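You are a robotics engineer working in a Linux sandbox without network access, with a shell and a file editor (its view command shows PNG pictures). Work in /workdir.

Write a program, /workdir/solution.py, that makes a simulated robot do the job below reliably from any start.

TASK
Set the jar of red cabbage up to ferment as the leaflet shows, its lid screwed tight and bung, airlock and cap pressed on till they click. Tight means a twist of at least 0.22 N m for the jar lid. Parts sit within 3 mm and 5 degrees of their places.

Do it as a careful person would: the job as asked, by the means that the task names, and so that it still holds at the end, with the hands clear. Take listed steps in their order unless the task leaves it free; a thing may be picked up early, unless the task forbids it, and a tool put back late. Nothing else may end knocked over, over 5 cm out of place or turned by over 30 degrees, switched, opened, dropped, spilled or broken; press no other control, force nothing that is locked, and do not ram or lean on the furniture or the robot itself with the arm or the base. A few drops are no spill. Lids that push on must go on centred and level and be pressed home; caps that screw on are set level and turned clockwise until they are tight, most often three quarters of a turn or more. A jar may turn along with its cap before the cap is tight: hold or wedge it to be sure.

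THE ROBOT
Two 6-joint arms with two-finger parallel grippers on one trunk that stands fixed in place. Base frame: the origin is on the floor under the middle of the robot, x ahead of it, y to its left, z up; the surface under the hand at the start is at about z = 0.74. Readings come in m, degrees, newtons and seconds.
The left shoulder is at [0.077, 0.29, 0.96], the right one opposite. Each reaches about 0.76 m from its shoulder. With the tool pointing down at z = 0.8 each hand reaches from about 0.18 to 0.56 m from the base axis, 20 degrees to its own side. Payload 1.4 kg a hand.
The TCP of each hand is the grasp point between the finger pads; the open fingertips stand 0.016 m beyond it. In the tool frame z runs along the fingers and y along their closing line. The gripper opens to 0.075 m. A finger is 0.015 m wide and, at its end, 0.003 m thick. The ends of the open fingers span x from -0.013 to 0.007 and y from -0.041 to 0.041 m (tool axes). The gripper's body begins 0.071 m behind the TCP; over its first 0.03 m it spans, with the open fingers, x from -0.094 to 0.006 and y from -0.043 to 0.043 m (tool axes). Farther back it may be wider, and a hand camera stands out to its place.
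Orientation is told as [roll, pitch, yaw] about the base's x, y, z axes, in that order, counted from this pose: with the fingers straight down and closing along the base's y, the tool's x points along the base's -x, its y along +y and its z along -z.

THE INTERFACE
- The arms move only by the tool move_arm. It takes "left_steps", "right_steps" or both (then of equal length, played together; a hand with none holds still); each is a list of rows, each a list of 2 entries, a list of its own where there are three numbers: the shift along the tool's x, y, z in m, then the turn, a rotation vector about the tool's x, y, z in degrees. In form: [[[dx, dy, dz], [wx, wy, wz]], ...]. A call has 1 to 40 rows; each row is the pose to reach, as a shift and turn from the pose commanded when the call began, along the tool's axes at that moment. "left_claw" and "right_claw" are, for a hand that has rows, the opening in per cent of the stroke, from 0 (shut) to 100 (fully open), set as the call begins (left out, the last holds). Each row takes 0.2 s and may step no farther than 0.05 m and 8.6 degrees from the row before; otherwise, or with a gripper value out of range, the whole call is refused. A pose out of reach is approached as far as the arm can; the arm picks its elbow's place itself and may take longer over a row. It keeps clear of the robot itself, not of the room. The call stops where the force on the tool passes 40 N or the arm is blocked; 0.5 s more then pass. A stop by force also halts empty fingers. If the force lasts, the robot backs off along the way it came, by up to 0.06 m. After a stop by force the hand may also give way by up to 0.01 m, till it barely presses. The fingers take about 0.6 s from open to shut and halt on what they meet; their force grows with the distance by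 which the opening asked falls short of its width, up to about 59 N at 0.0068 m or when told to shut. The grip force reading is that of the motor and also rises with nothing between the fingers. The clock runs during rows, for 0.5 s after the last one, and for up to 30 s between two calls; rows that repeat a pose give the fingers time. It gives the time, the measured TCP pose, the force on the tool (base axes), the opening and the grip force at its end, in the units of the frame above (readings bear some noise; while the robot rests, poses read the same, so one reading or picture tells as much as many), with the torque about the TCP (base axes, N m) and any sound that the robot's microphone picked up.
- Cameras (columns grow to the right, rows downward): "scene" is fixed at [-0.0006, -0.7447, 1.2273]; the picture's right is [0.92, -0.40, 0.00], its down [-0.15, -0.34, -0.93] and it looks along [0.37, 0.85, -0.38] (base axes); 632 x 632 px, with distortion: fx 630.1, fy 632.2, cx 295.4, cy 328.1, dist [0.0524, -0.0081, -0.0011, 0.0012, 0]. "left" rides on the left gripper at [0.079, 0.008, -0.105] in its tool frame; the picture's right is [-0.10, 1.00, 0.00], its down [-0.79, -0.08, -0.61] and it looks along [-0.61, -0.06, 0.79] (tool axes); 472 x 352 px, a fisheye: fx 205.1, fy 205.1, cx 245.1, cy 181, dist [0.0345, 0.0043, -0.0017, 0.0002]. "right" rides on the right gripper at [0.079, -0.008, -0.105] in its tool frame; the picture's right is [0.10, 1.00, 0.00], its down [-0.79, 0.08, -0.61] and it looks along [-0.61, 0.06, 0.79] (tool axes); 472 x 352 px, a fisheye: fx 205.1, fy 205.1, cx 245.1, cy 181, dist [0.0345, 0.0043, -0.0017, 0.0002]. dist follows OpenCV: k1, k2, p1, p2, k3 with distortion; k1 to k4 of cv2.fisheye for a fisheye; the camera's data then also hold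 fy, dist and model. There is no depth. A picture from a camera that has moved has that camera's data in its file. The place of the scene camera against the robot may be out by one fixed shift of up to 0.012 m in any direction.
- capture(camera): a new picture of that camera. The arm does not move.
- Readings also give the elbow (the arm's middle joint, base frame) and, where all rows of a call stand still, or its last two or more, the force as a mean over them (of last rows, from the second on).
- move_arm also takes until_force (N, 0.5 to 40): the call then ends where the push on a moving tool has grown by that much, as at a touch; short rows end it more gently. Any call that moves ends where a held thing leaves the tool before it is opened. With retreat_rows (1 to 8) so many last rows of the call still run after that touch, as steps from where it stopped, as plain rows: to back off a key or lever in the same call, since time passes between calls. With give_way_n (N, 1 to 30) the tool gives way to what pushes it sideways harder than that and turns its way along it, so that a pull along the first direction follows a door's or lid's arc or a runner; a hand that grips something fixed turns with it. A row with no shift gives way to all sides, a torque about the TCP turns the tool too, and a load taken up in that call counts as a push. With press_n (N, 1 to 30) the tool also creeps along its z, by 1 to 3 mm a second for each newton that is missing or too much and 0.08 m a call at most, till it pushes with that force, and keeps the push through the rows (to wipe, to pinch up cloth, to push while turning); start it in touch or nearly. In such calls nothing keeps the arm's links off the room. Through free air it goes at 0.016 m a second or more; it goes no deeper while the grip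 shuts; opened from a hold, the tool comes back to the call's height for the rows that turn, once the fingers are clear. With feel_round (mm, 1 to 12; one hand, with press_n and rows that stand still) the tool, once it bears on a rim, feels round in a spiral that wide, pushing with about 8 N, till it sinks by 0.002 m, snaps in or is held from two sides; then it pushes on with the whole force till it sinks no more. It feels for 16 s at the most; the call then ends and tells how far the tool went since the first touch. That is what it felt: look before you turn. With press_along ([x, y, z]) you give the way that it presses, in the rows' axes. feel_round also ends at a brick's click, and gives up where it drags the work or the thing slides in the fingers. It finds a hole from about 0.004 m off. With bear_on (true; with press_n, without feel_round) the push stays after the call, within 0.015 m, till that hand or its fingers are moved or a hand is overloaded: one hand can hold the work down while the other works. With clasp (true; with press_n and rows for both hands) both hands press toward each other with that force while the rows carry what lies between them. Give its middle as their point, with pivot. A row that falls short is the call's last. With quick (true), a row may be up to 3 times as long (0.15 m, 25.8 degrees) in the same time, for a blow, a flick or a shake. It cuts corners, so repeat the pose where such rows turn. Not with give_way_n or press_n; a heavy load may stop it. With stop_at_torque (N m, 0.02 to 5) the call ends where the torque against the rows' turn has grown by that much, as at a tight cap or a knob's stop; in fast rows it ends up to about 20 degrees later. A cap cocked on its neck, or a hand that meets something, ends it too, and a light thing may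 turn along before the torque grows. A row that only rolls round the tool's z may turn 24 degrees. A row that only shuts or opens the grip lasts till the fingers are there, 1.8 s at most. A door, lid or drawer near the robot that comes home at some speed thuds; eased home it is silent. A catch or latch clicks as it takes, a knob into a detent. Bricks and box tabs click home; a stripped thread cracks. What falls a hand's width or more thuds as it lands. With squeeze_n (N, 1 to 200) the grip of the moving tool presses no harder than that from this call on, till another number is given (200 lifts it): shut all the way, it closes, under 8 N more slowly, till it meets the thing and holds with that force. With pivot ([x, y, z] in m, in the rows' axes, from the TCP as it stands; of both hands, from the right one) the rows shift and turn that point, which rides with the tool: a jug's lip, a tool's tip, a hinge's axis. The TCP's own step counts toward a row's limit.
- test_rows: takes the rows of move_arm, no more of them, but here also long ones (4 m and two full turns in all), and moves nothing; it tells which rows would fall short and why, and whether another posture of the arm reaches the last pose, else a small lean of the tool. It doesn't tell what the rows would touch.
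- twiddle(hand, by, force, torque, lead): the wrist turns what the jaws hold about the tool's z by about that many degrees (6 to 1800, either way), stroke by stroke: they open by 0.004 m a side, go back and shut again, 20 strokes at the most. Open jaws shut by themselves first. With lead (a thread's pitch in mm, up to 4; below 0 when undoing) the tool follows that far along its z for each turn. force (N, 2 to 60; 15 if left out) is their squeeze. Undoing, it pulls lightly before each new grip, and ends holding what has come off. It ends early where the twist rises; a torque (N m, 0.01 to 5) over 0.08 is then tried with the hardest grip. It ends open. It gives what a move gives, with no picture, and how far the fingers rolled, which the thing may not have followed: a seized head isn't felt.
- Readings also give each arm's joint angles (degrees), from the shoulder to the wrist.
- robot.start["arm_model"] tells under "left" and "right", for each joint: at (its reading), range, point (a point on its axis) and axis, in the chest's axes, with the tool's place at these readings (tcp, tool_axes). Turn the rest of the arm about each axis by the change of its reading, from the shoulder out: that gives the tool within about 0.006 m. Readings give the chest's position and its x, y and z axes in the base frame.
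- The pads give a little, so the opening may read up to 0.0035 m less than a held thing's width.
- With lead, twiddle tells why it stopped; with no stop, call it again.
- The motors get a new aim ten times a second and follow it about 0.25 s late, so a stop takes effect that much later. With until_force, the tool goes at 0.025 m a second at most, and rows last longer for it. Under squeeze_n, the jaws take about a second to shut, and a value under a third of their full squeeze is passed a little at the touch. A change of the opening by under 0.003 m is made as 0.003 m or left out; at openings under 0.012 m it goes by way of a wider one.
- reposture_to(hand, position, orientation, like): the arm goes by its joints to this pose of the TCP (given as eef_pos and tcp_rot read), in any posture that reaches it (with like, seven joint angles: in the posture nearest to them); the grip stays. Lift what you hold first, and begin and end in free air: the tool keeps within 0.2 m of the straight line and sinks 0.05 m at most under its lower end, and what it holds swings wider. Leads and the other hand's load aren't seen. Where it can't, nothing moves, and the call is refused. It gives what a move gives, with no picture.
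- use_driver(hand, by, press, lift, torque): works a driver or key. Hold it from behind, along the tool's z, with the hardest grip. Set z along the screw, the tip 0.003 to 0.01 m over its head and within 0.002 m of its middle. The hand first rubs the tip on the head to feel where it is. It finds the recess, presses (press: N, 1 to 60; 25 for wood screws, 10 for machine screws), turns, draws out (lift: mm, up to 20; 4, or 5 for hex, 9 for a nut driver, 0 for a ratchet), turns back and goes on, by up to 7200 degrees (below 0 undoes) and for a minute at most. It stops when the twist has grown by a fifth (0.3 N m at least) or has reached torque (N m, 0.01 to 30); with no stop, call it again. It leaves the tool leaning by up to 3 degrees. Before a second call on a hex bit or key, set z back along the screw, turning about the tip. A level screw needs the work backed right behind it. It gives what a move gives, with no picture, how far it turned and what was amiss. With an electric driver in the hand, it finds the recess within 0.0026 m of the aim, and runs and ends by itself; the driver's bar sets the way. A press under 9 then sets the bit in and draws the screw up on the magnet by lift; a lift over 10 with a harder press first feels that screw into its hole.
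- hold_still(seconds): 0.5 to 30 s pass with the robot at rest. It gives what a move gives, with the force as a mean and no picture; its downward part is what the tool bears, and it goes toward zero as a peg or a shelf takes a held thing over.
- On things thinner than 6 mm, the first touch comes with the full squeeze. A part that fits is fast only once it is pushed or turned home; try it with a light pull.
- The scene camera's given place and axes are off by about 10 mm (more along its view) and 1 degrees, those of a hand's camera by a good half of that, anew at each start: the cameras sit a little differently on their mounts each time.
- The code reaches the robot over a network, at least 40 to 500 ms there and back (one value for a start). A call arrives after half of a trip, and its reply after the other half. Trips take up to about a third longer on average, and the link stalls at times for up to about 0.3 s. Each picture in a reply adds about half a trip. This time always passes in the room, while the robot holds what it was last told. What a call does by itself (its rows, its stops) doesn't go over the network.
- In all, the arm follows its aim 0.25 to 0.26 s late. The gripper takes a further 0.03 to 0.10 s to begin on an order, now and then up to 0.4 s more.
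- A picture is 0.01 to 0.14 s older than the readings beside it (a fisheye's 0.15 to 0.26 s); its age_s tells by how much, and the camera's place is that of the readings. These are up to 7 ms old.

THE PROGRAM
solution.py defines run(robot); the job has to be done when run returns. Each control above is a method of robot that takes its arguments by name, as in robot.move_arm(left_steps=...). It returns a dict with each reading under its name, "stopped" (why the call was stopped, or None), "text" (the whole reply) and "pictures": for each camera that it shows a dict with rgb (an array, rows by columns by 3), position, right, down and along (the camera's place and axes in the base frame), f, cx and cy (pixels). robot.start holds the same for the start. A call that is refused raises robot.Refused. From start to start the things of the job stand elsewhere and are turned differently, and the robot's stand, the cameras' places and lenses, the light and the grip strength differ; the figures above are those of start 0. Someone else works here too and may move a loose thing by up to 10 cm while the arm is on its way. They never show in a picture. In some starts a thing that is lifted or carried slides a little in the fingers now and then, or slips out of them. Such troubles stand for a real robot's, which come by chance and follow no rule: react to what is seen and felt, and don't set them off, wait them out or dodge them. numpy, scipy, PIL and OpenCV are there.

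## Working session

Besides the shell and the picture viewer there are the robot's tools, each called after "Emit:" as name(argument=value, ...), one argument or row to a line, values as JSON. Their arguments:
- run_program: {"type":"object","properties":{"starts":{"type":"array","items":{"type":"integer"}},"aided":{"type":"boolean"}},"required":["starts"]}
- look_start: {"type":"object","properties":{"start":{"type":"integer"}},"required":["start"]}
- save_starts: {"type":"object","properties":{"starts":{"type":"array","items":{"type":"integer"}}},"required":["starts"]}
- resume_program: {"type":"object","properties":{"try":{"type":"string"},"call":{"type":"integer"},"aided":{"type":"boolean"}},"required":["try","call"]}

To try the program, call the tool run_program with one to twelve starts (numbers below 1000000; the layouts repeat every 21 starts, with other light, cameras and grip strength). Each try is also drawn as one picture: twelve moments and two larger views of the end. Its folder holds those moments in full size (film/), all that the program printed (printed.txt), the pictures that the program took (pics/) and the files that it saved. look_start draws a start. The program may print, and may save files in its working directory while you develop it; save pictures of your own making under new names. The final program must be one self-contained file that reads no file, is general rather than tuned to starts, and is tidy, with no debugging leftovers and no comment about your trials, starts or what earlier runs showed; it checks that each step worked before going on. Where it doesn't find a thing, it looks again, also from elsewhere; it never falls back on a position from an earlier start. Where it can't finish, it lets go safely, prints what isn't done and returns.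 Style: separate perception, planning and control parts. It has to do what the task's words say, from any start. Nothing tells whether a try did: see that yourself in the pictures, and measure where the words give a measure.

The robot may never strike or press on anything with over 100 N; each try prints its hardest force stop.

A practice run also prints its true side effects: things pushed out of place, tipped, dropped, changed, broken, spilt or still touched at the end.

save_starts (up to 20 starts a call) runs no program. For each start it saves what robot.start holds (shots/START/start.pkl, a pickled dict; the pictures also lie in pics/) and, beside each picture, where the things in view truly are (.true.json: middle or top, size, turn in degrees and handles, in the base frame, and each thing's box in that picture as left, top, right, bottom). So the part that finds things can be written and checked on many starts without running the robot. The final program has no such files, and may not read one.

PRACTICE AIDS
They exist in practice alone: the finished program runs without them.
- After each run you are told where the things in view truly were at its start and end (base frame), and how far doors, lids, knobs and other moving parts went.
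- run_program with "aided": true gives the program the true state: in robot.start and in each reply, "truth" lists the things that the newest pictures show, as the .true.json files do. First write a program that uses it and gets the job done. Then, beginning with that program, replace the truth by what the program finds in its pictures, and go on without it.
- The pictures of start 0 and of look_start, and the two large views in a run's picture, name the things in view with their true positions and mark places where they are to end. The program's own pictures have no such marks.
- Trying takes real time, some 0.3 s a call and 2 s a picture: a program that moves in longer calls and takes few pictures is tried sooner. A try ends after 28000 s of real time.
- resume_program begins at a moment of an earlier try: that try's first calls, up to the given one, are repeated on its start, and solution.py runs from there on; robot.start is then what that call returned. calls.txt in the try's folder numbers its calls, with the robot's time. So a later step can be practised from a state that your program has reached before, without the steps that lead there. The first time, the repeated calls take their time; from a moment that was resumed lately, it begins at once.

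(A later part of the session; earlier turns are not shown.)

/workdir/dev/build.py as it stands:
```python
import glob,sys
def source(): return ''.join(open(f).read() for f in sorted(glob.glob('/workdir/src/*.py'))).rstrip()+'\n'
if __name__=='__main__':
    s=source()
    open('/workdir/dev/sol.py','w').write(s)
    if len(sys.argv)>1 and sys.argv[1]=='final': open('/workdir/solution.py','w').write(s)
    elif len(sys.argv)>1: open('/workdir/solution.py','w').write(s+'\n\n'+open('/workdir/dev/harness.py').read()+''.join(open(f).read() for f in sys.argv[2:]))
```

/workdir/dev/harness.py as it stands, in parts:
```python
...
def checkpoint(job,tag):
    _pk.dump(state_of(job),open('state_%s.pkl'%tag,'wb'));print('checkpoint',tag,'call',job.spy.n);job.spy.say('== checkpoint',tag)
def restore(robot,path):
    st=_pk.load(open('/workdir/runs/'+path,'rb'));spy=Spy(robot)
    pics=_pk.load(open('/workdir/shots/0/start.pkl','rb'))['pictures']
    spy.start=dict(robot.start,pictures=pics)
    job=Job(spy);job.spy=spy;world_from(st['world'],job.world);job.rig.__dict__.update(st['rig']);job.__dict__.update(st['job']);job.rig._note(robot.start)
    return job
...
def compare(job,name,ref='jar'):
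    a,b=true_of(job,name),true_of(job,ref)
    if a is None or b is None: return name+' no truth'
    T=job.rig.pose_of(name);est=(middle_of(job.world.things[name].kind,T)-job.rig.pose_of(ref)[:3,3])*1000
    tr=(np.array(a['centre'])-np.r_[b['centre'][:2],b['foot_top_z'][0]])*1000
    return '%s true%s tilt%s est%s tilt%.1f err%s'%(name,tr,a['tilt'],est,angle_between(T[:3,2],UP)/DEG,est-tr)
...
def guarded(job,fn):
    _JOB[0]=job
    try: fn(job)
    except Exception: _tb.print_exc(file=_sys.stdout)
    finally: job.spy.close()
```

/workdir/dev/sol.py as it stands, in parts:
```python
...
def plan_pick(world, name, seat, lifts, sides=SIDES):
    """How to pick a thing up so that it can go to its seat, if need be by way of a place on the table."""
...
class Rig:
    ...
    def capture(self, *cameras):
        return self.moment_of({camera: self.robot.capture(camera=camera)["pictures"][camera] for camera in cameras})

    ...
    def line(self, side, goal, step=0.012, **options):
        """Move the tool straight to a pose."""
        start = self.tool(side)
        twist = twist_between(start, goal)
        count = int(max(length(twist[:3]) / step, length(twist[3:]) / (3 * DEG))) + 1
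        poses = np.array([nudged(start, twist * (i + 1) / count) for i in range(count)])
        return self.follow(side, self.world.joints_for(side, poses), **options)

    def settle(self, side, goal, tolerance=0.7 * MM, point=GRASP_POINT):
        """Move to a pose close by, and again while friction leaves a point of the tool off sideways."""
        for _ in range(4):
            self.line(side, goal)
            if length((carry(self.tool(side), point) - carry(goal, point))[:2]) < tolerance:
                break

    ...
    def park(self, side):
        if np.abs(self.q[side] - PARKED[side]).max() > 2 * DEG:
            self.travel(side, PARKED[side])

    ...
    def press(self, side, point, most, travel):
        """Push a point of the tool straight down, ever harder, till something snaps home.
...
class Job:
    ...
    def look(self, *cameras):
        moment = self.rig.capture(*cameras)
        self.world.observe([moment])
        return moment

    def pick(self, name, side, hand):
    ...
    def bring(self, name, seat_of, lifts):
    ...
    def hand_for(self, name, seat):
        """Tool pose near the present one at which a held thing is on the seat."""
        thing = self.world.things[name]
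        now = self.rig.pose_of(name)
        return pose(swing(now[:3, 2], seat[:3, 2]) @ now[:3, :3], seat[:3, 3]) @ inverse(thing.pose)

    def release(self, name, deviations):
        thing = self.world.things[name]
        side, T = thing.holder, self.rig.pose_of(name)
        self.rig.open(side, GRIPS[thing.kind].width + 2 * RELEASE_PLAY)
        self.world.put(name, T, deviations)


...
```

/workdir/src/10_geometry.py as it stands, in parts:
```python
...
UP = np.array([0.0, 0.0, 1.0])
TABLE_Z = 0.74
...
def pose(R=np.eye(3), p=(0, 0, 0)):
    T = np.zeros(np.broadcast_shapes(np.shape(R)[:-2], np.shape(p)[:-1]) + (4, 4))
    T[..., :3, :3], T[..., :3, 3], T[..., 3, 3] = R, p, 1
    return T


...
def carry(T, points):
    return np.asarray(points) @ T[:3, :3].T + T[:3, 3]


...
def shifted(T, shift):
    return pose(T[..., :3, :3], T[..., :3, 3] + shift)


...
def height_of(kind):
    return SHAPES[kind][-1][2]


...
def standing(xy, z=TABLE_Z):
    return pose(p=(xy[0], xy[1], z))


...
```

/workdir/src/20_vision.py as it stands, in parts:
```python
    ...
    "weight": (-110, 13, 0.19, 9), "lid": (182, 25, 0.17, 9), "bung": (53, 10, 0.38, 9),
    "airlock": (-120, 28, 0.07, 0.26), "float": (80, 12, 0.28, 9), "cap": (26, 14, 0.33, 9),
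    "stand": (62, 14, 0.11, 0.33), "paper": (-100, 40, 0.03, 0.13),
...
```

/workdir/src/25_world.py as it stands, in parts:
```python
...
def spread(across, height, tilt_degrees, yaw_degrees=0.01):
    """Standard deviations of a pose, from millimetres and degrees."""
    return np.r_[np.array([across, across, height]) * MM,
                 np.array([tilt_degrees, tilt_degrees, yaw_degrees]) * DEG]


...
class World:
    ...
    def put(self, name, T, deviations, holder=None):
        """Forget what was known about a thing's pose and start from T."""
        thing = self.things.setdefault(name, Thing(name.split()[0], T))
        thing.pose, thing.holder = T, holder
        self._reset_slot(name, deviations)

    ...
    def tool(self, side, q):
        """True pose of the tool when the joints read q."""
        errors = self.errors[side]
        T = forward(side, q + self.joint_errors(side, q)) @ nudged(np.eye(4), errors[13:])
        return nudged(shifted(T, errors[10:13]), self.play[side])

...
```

View /workdir/pics/m.png

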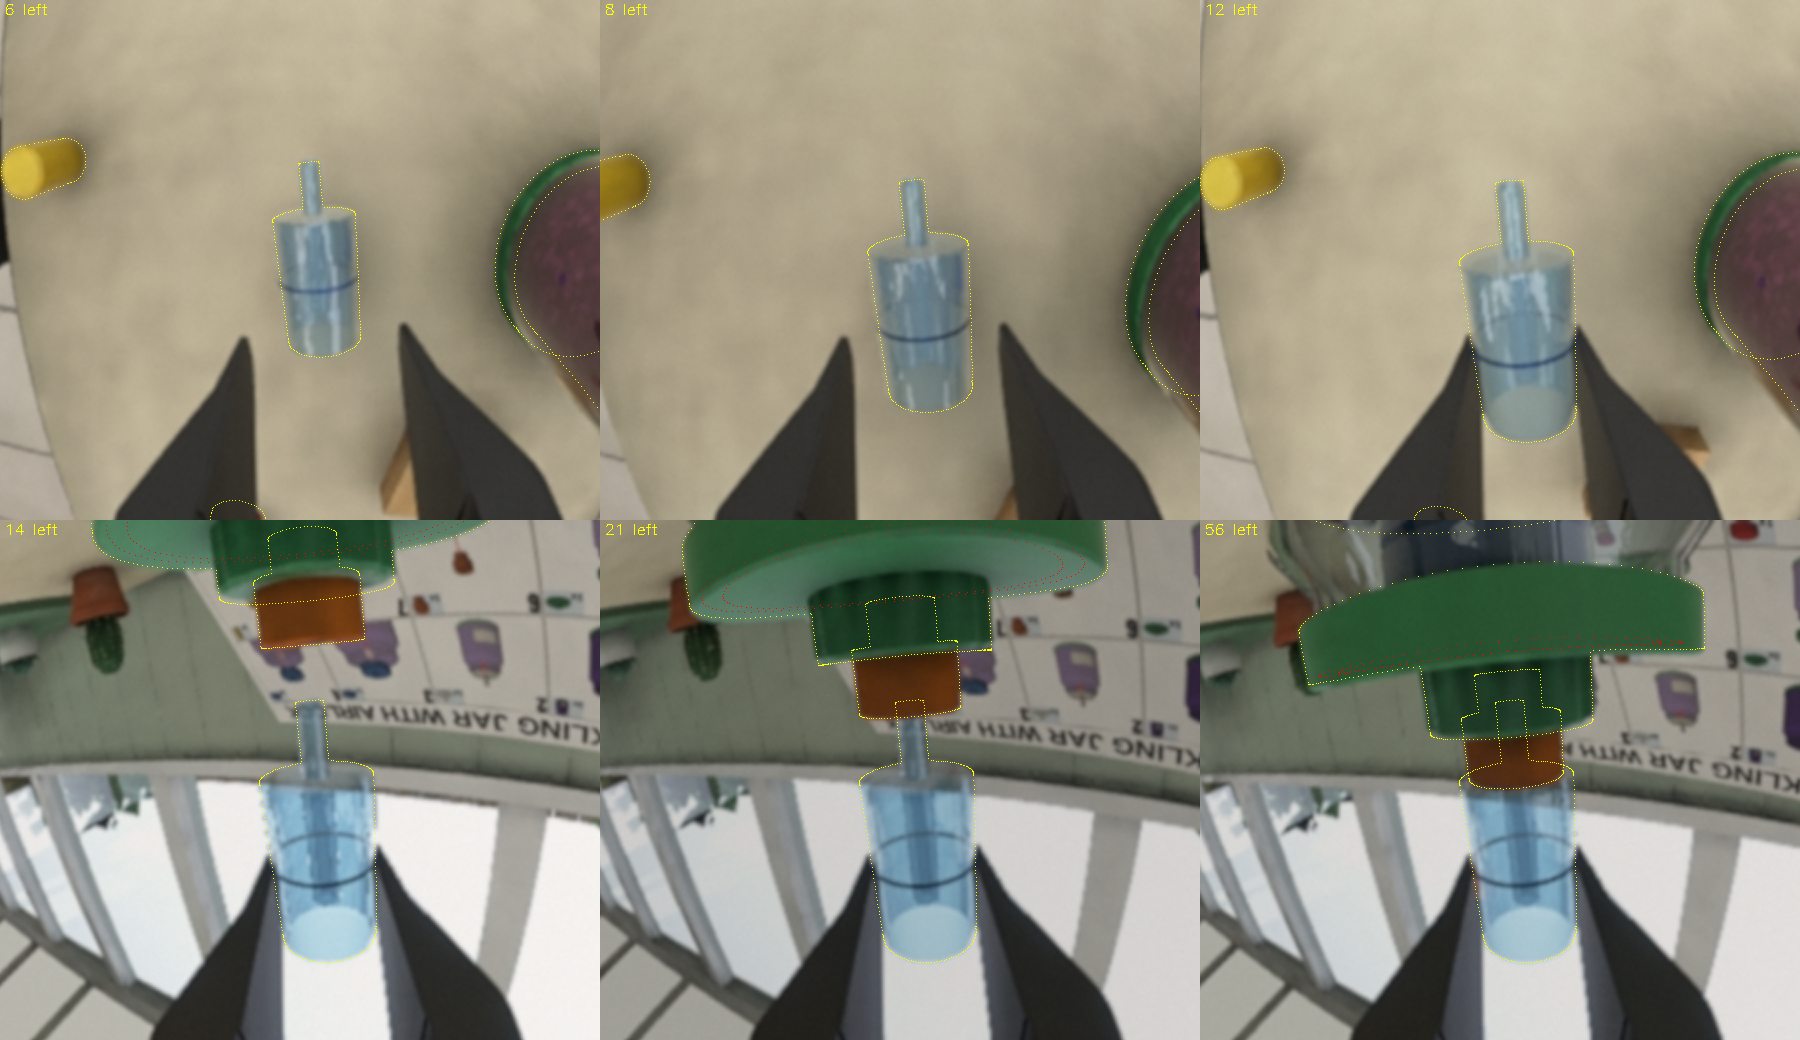

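```bash
cd /workdir && sed -i 's/"airlock": (-120, 28, 0.07, 0.26)/"airlock": (-120, 28, 0.07, 0.45)/' src/20_vision.py && cat > dev/e8.py <<'EOF'
def steps(job):
    rig,w=job.rig,job.world;side='left'
    on=lambda n,h:(lambda:standing(carry(w.things[n].pose,UP*height_of(w.things[n].kind)),TABLE_Z+h))
    job.release('airlock',spread(1,1,1));w.put('airlock',on('bung',.166)(),spread(.5,.5,.5))
    rig.line(side,shifted(rig.tool(side),UP*.04));job.look(side);print(compare(job,'airlock'))
    name='float';lifts=(0,.04)
    p=plan_pick(w,name,on('airlock',.226)(),lifts);job.pick(name,p.side,p.hand);side=p.side
    job.bring(name,on('airlock',.226),lifts)
    rig.line(side,job.hand_for(name,on('airlock',.254)()));job.look(side)
    rig.settle(side,job.hand_for(name,on('airlock',.250)()))
    rig.line(side,job.hand_for(name,on('airlock',.226)()));job.look(side);print(compare(job,name))
    job.release(name,spread(1,20,1))
    rig.line(side,shifted(rig.tool(side),UP*.03));rig.capture(side);print(compare(job,name));w.things.pop(name)
    checkpoint(job,'float')
    name='cap';lifts=(0,.035)
    p=plan_pick(w,name,on('airlock',.234)(),lifts);job.pick(name,p.side,p.hand);side=p.side
    job.bring(name,on('airlock',.234),lifts)
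    rig.line(side,job.hand_for(name,on('airlock',.254)()));job.look(side)
    rig.settle(side,job.hand_for(name,on('airlock',.249)()));print(compare(job,name))
    checkpoint(job,'capabove')
    print(rig.press(side,w.things[name].pose[:3,3],30,.02));job.look(side);print(compare(job,name))
    job.release(name,spread(1,1,1))
    rig.line(side,shifted(rig.tool(side),UP*.03));job.look(side);print(compare(job,name));rig.park(side)
def run(robot): guarded(restore(robot,'013_start0/state_airin.pkl'),steps)
EOF
python3 dev/build.py dev dev/e8.py; tail -1 runs/013_start0/calls.txt
```

```text
361 505.2 s capture
```

Emit:
resume_program(
  try="013_start0",
  call=361,
  aided=true,
)

```text
start 0: the program ran to its end; ended at 596 s after 61 calls; force stops 0; side effects: pj cap on the floor; picture: runs/014_start0/film.png
truly, at the start (base frame, m): pickling jar middle [0.513, 0.074, 0.815], turned 56.0 degrees; pressing grid middle [0.319, 0.179, 0.763], turned -15.0 degrees; pickle weight middle [0.341, 0.293, 0.748], turned 13.0 degrees; pickle weight middle [0.535, 0.238, 0.748], turned 48.0 degrees; airlock float middle [0.246, 0.07, 0.758], turned -41.0 degrees; jar lid middle [0.524, 0.382, 0.756], turned 165.0 degrees; rubber bung middle [0.426, -0.287, 0.755], turned -81.0 degrees; airlock middle [0.37, 0.044, 0.757], turned -75.0 degrees; airlock cap middle [0.349, -0.17, 0.748], turned -6.0 degrees; airlock stand middle [0.475, -0.08, 0.752], turned -90.0 degrees
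truly, at the end (base frame, m): pickling jar middle [0.512, 0.071, 0.815], turned -8.0 degrees; pressing grid middle [0.512, 0.069, 0.863], turned -79.0 degrees; pickle weight middle [0.511, 0.07, 0.852], turned -81.0 degrees; pickle weight middle [0.511, 0.069, 0.868], turned -34.0 degrees; airlock float middle [0.509, 0.072, 0.956], turned 11.0 degrees; jar lid middle [0.512, 0.071, 0.895], turned 63.0 degrees; rubber bung middle [0.512, 0.071, 0.912], turned -38.0 degrees; airlock middle [0.512, 0.071, 0.945], turned 145.0 degrees
airlock true[  0.   0. 205.] tilt0 est[  0.9   1.3 205.6] tilt0.1 err[0.9 1.3 0.6]
float true[  0.   0. 243.] tilt1 est[  1.5   0.8 243.4] tilt0.1 err[1.5 0.8 0.4]
float true[  0.   0. 216.] tilt0 est[  1.5   0.8 243.4] tilt0.1 err[ 1.5  0.8 27.4]
checkpoint float call 23
cap true[ -1.   2. 258.] tilt1 est[  1.3   0.7 256.7] tilt0.1 err[ 2.3 -1.3 -1.3]
checkpoint capabove call 38
(False, np.float64(0.029026306643172073))
cap true[-14.   8. 238.] tilt75 est[-12.7   9.2 221.4] tilt3.4 err[  1.3   1.2 -16.6]
cap true[ 108. -131. -720.] tilt180 est[-12.6   9.2 221.4] tilt3.4 err[-120.6  140.2  941.4]
```

```bash
cd /workdir && cut -c1-200 runs/014_start0/trace.txt
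```

```text
#1 t507 move l n2 d[0. 0. 0.] {'left_claw': 53.33} -> p[506.   73.9 971.1] F[-0.8  0.2  0.1] M[-0.02, 0.0, 0.01] w40.0 g0  
#2 t509 move l n6 d[-39.   -2.3  -3.6]  -> p[ 506.    72.9 1010.3] F[ 0.1  0.  -1.4] M[-0.02, 0.05, 0.02] w40.0 g0  
#3 capture left
   seen lid:0.20 bung:0.34 airlock:0.22
#4 t513 move l n16 d[ 216.9 -122.4 -213.5] {'left_claw': 50.67} -> p[240.6  72.  821.3] F[ 0.9 -0.6 -0.5] M[-0.04, 0.01, 0.01] w37.1 g0  
#5 capture left
   seen jar:0.39/0.19 lid:0.39 float:1.00 cap:0.28
#6 t515 move l n5 d[13.6  0.5 22.8]  -> p[240.2  69.6 794.3] F[0.2 0.1 0.8] M[-0.01, -0.01, 0.02] w37.1 g0  
#7 capture left
   seen jar:0.33/0.16 lid:0.27 float:0.78
#8 t517 move l n4 d[7.1 1.  9.3]  -> p[240.6  70.4 782.3] F[-0.   0.   0.9] M[-0.02, -0.02, 0.02] w37.1 g0  
#9 t520 move l n3 d[0. 0. 0.] {'squeeze_n': 15, 'left_claw': 0.0} -> p[240.9  70.6 782.4] F[ 0.1 -0.1  0.1] M[0.05, 0.0, 0.02] w21.2 g13  
#10 t521 move l n6 d[-21.5  -1.1 -30.5]  -> p[240.1  70.8 818.9] F[ 0.3 -0.4 -0.9] M[0.03, -0.02, -0.04] w21.2 g13  
#11 capture left
   seen jar:0.36/0.22 lid:0.35 float:0.58 cap:0.50
   held float true[-268.    0.   55.] tilt0 est[-269.4    0.6   55.2] tilt0.4 err[-1.4  0.6  0.2] inhand [ 0.7 -0.1  8.3] sd [0.5 0.2 0.9]
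#12 t527 move l n21 d[-185.   259.1 -155.7]  -> p[ 511.3   70.4 1049.9] F[-2.4  1.4 -1.5] M[0.01, -0.01, -0.03] w21.2 g14  
#13 capture left
   seen lid:0.57 airlock:0.43 float:0.55 cap:0.71
   held float true[  0.  -1. 286.] tilt1 est[  1.9   0.1 286.2] tilt0.6 err[1.9 1.1 0.2] inhand [ 0.7 -0.2  8.2] sd [0.5 0.1 0.8]
#14 t529 move l n4 d[ 9.8  1.1 11.2]  -> p[ 509.6   72.4 1033.4] F[ 2.6 -1.1  1. ] M[-0.02, 0.02, 0.02] w21.2 g13  
#15 capture left
   seen lid:0.67 airlock:0.29 float:0.56 cap:0.76
   held float true[ -1.   2. 269.] tilt0 est[  0.2   3.6 269.6] tilt0.5 err[1.2 1.6 0.6] inhand [ 0.8 -0.1  7.9] sd [0.4 0.1 0.7]
#16 t530 move l n3 d[-0.4 -1.5  3. ]  -> p[ 510.2   70.8 1031. ] F[-0.2  0.2 -0.6] M[0.0, -0.02, 0.0] w21.2 g13  
#17 t532 move l n3 d[-0.9 -0.9  0.5]  -> p[ 511.5   69.4 1031.7] F[ 0.7 -0.2  0.2] M[0.02, -0.05, 0.0] w21.2 g13  
#18 t533 move l n3 d[ 0.9 -0.2 -0. ]  -> p[ 510.8   69.4 1029.9] F[ 2.4 -0.9  0.7] M[0.04, -0.01, 0.01] w21.2 g13  
#19 t534 move l n4 d[13.9  0.7 18.1]  -> p[ 510.    69.8 1007.6] F[ 2.8 -1.2  0.3] M[0.03, 0.01, 0.02] w21.2 g13  
#20 capture left
   seen lid:0.76 airlock:0.32 cap:0.68
   held float true[  0.   0. 243.] tilt1 est[  1.5   0.8 243.4] tilt0.1 err[1.5 0.8 0.4] inhand [ 0.8 -0.1  7.9] sd [0.4 0.1 0.7]
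#21 t536 move l n2 d[0. 0. 0.] {'left_claw': 37.33} -> p[ 510.9   69.2 1009. ] F[-1.2  0.8 -0.8] M[0.0, -0.03, -0.01] w28.3 g0  
#22 t538 move l n5 d[-18.3  -0.7 -24. ]  -> p[ 511.4   69.3 1039.1] F[-2.5  1.4 -1.1] M[0.0, 0.03, 0.02] w28.3 g0  
#23 capture left
== checkpoint float
#24 t542 move l n17 d[ 178.4 -285.9  173.1] {'left_claw': 77.33} -> p[ 343.1 -173.7  802.7] F[-0.4 -0.3  0.6] M[-0.01, 0.02, -0.03] w58.1 g0  
#25 capture left
   seen cap:1.00
#26 t545 move l n5 d[14.2  4.8 21.9]  -> p[ 347.1 -172.4  776. ] F[-0.3  0.2  0.7] M[0.03, 0.03, -0.01] w58.1 g0  
#27 capture left
   seen cap:0.53
#28 t546 move l n3 d[6.2 0.4 9.5]  -> p[ 347.5 -172.1  764.3] F[-0.9  1.5  0.3] M[0.02, 0.01, -0.01] w58.1 g0  
#29 t548 move l n3 d[-0.9 -0.4  0.6]  -> p[ 348.3 -174.3  764.1] F[-0.8  2.4  0.5] M[0.03, 0.01, -0.01] w58.1 g0  
#30 t549 move l n3 d[ 0.8  0.1 -0.9]  -> p[ 347.9 -173.5  763.5] F[ 0.8 -1.6  0.2] M[-0.01, -0.01, -0.01] w58.3 g0  
#31 t551 move l n3 d[0. 0. 0.] {'squeeze_n': 20, 'left_claw': 0.0} -> p[ 347.6 -172.6  763.8] F[-0.1 -0.  -0.1] M[0.02, -0.01, 0.0] w40.3 g17  
#32 t553 move l n6 d[-21.8  -1.1 -30.1]  -> p[ 347.4 -172.2  799.2] F[ 0.9 -1.  -0.5] M[-0.01, 0.0, 0.0] w40.3 g17  
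#33 capture left
   seen cap:0.46
   held cap true[-162. -240.   44.] tilt0 est[-162.5 -241.8   45.2] tilt0.3 err[-0.5 -1.8  1.2] inhand [-0.6  0.   7. ] sd [0.4 0.1 0.7]
#34 t558 move l n18 d[ -46.2  260.6 -261.6]  -> p[ 510.3   70.2 1031.2] F[ 0.7 -0.3  0.4] M[0.01, 0.0, 0.02] w40.3 g17  
#35 capture left
   seen lid:0.66 airlock:0.29 cap:0.46
   held cap true[ -2.   0. 279.] tilt0 est[  1.8  -0.1 278. ] tilt0.3 err[ 3.8 -0.1 -1. ] inhand [-0.7 -0.   7.2] sd [0.3 0.1 0.6]
#36 t560 move l n4 d[10.6  1.3 12.9]  -> p[ 509.4   72.  1013.9] F[ 1.  -0.5  0.2] M[-0.01, -0.02, 0.0] w40.3 g17  
#37 capture left
   seen lid:0.74 airlock:0.23 cap:0.45
   held cap true[ -4.   1. 262.] tilt0 est[  0.5   1.6 260.9] tilt0.5 err[ 4.5  0.6 -1.1] inhand [-0.6  0.   6.9] sd [0.3 0.1 0.5]
#38 t562 move l n3 d[1.7 0.  4.3]  -> p[ 510.4   70.8 1009.4] F[ 1.6 -0.7  0.9] M[0.01, 0.01, 0.0] w40.3 g17  
== checkpoint capabove
#39 t563 move l n3 d[2.7 0.1 0.4]  -> p[ 509.5   71.4 1008.4] F[-0.   0.5 -0.2] M[0.01, 0.0, 0.01] w40.3 g17  
#40 t564 move l n3 d[2.  0.1 1. ]  -> p[ 508.5   72.3 1005.4] F[ 1.5 -1.   1.4] M[0.01, 0.0, 0.0] w40.3 g17  
#41 t565 move l n3 d[0.7 0.  2. ]  -> p[ 509.1   72.2 1005. ] F[ 0.2 -0.   0.4] M[0.01, -0.03, -0.01] w40.3 g17  
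#42 t567 move l n3 d[2.2 0.1 0.8]  -> p[ 509.3   72.2 1004.6] F[ 1.5 -0.7  3.9] M[-0.02, 0.03, 0.0] w40.3 g17  
#43 t568 move l n3 d[ 3.3  0.1 -0.1]  -> p[ 509.3   72.3 1004.5] F[-0.8  0.8  1.1] M[-0.02, -0.02, -0.01] w40.3 g17  
#44 t570 move l n3 d[2.  0.1 1. ]  -> p[ 509.2   72.  1004.1] F[ 1.4 -0.5  5.2] M[-0.07, 0.0, 0.04] w40.3 g18  
#45 t571 move l n3 d[ 8.1  0.2 -0.2]  -> p[ 508.3   71.1 1003.7] F[-0.2  0.5  3.6] M[-0.06, -0.01, -0.02] w40.3 g18  
#46 t572 move l n3 d[6.  0.2 1.5]  -> p[ 508.4   72.1 1003. ] F[ 0.  -0.   7.2] M[-0.12, -0.04, -0.01] w40.3 g18  
#47 t573 move l n3 d[ 8.   0.2 -0.2]  -> p[ 507.6   73.1 1002.2] F[0.  0.1 8.3] M[-0.14, -0.07, -0.01] w40.3 g17  
#48 t575 move l n3 d[6.5 0.2 1.1]  -> p[ 505.6   73.  1000.5] F[ 0.1  0.  10.2] M[-0.18, -0.04, 0.06] w40.5 g18  
#49 t576 move l n3 d[6.2 0.2 1.3]  -> p[504.7  74.1 998.1] F[ 0.2 -0.1 12.2] M[-0.12, -0.13, 0.05] w40.5 g18  
#50 t577 move l n3 d[5.6 0.1 1.7]  -> p[501.1  75.8 992.1] F[ 1.5 -1.3 10. ] M[-0.07, -0.08, -0.01] w40.5 g18  
#51 t578 move l n3 d[0.3 0.1 6.2]  -> p[501.   76.1 990.4] F[-0.8  0.3 16.5] M[-0.1, -0.07, -0.04] w40.5 g17  
#52 t580 move l n3 d[ 8.8  0.2 -1.1]  -> p[500.2  76.4 989.3] F[ 0.1 -0.1 17.2] M[-0.1, -0.1, -0.04] w40.5 g18  
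#53 t581 move l n3 d[5.8 0.1 1.5]  -> p[499.2  77.4 987.5] F[-0.8  0.7 18.5] M[-0.1, -0.14, -0.03] w40.7 g18  
#54 t582 move l n3 d[5.6 0.1 1.7]  -> p[497.7  78.5 984.8] F[-0.9  0.4 20.2] M[-0.15, -0.09, -0.06] w40.7 g18  
#55 t584 move l n3 d[5.1 0.1 2.1]  -> p[488.5  83.2 972.9] F[ 0.9 -0.5 12.2] M[-0.1, -0.16, -0.02] w40.5 g18  
#56 t586 move l n8 d[-64.3  -1.6  -5.7]  -> p[498.7  77.2 975.9] F[-2.7  1.6  2.8] M[0.02, 0.02, -0.02] w40.5 g18  
#57 capture left
   seen lid:0.55
   held cap true[-14.   8. 238.] tilt75 est[-12.7   9.2 221.4] tilt3.4 err[  1.3   1.2 -16.6] inhand [-0.6  0.   6.9] sd [0.3 0.1 0.5]
#58 t588 move l n2 d[0. 0. 0.] {'left_claw': 64.0} -> p[508.8  71.6 980.6] F[-0.2 -0.1  0.7] M[0.01, 0.04, 0.03] w48.4 g0  {'heard': 'thud'}
#59 t589 move l n5 d[-17.9  -0.6 -24.1]  -> p[ 510.3   71.  1010.1] F[-1.5  0.3 -0.6] M[-0.01, 0.0, 0.01] w48.4 g0  {'heard': 'thud'}
#60 capture left
   seen lid:0.74 airlock:0.17
#61 t596 move l n25 d[ 327.  245. -314.]  -> p[ 224.2  495.2 1062.3] F[0.6 1.1 1. ] M[0.0, -0.05, 0.03] w48.4 g0  
```

```bash
cd /workdir && python3 dev/ov.py 014_start0 3 140,20,340,230 3 15 25 33 35 37 57
```

```text
(no output)
```

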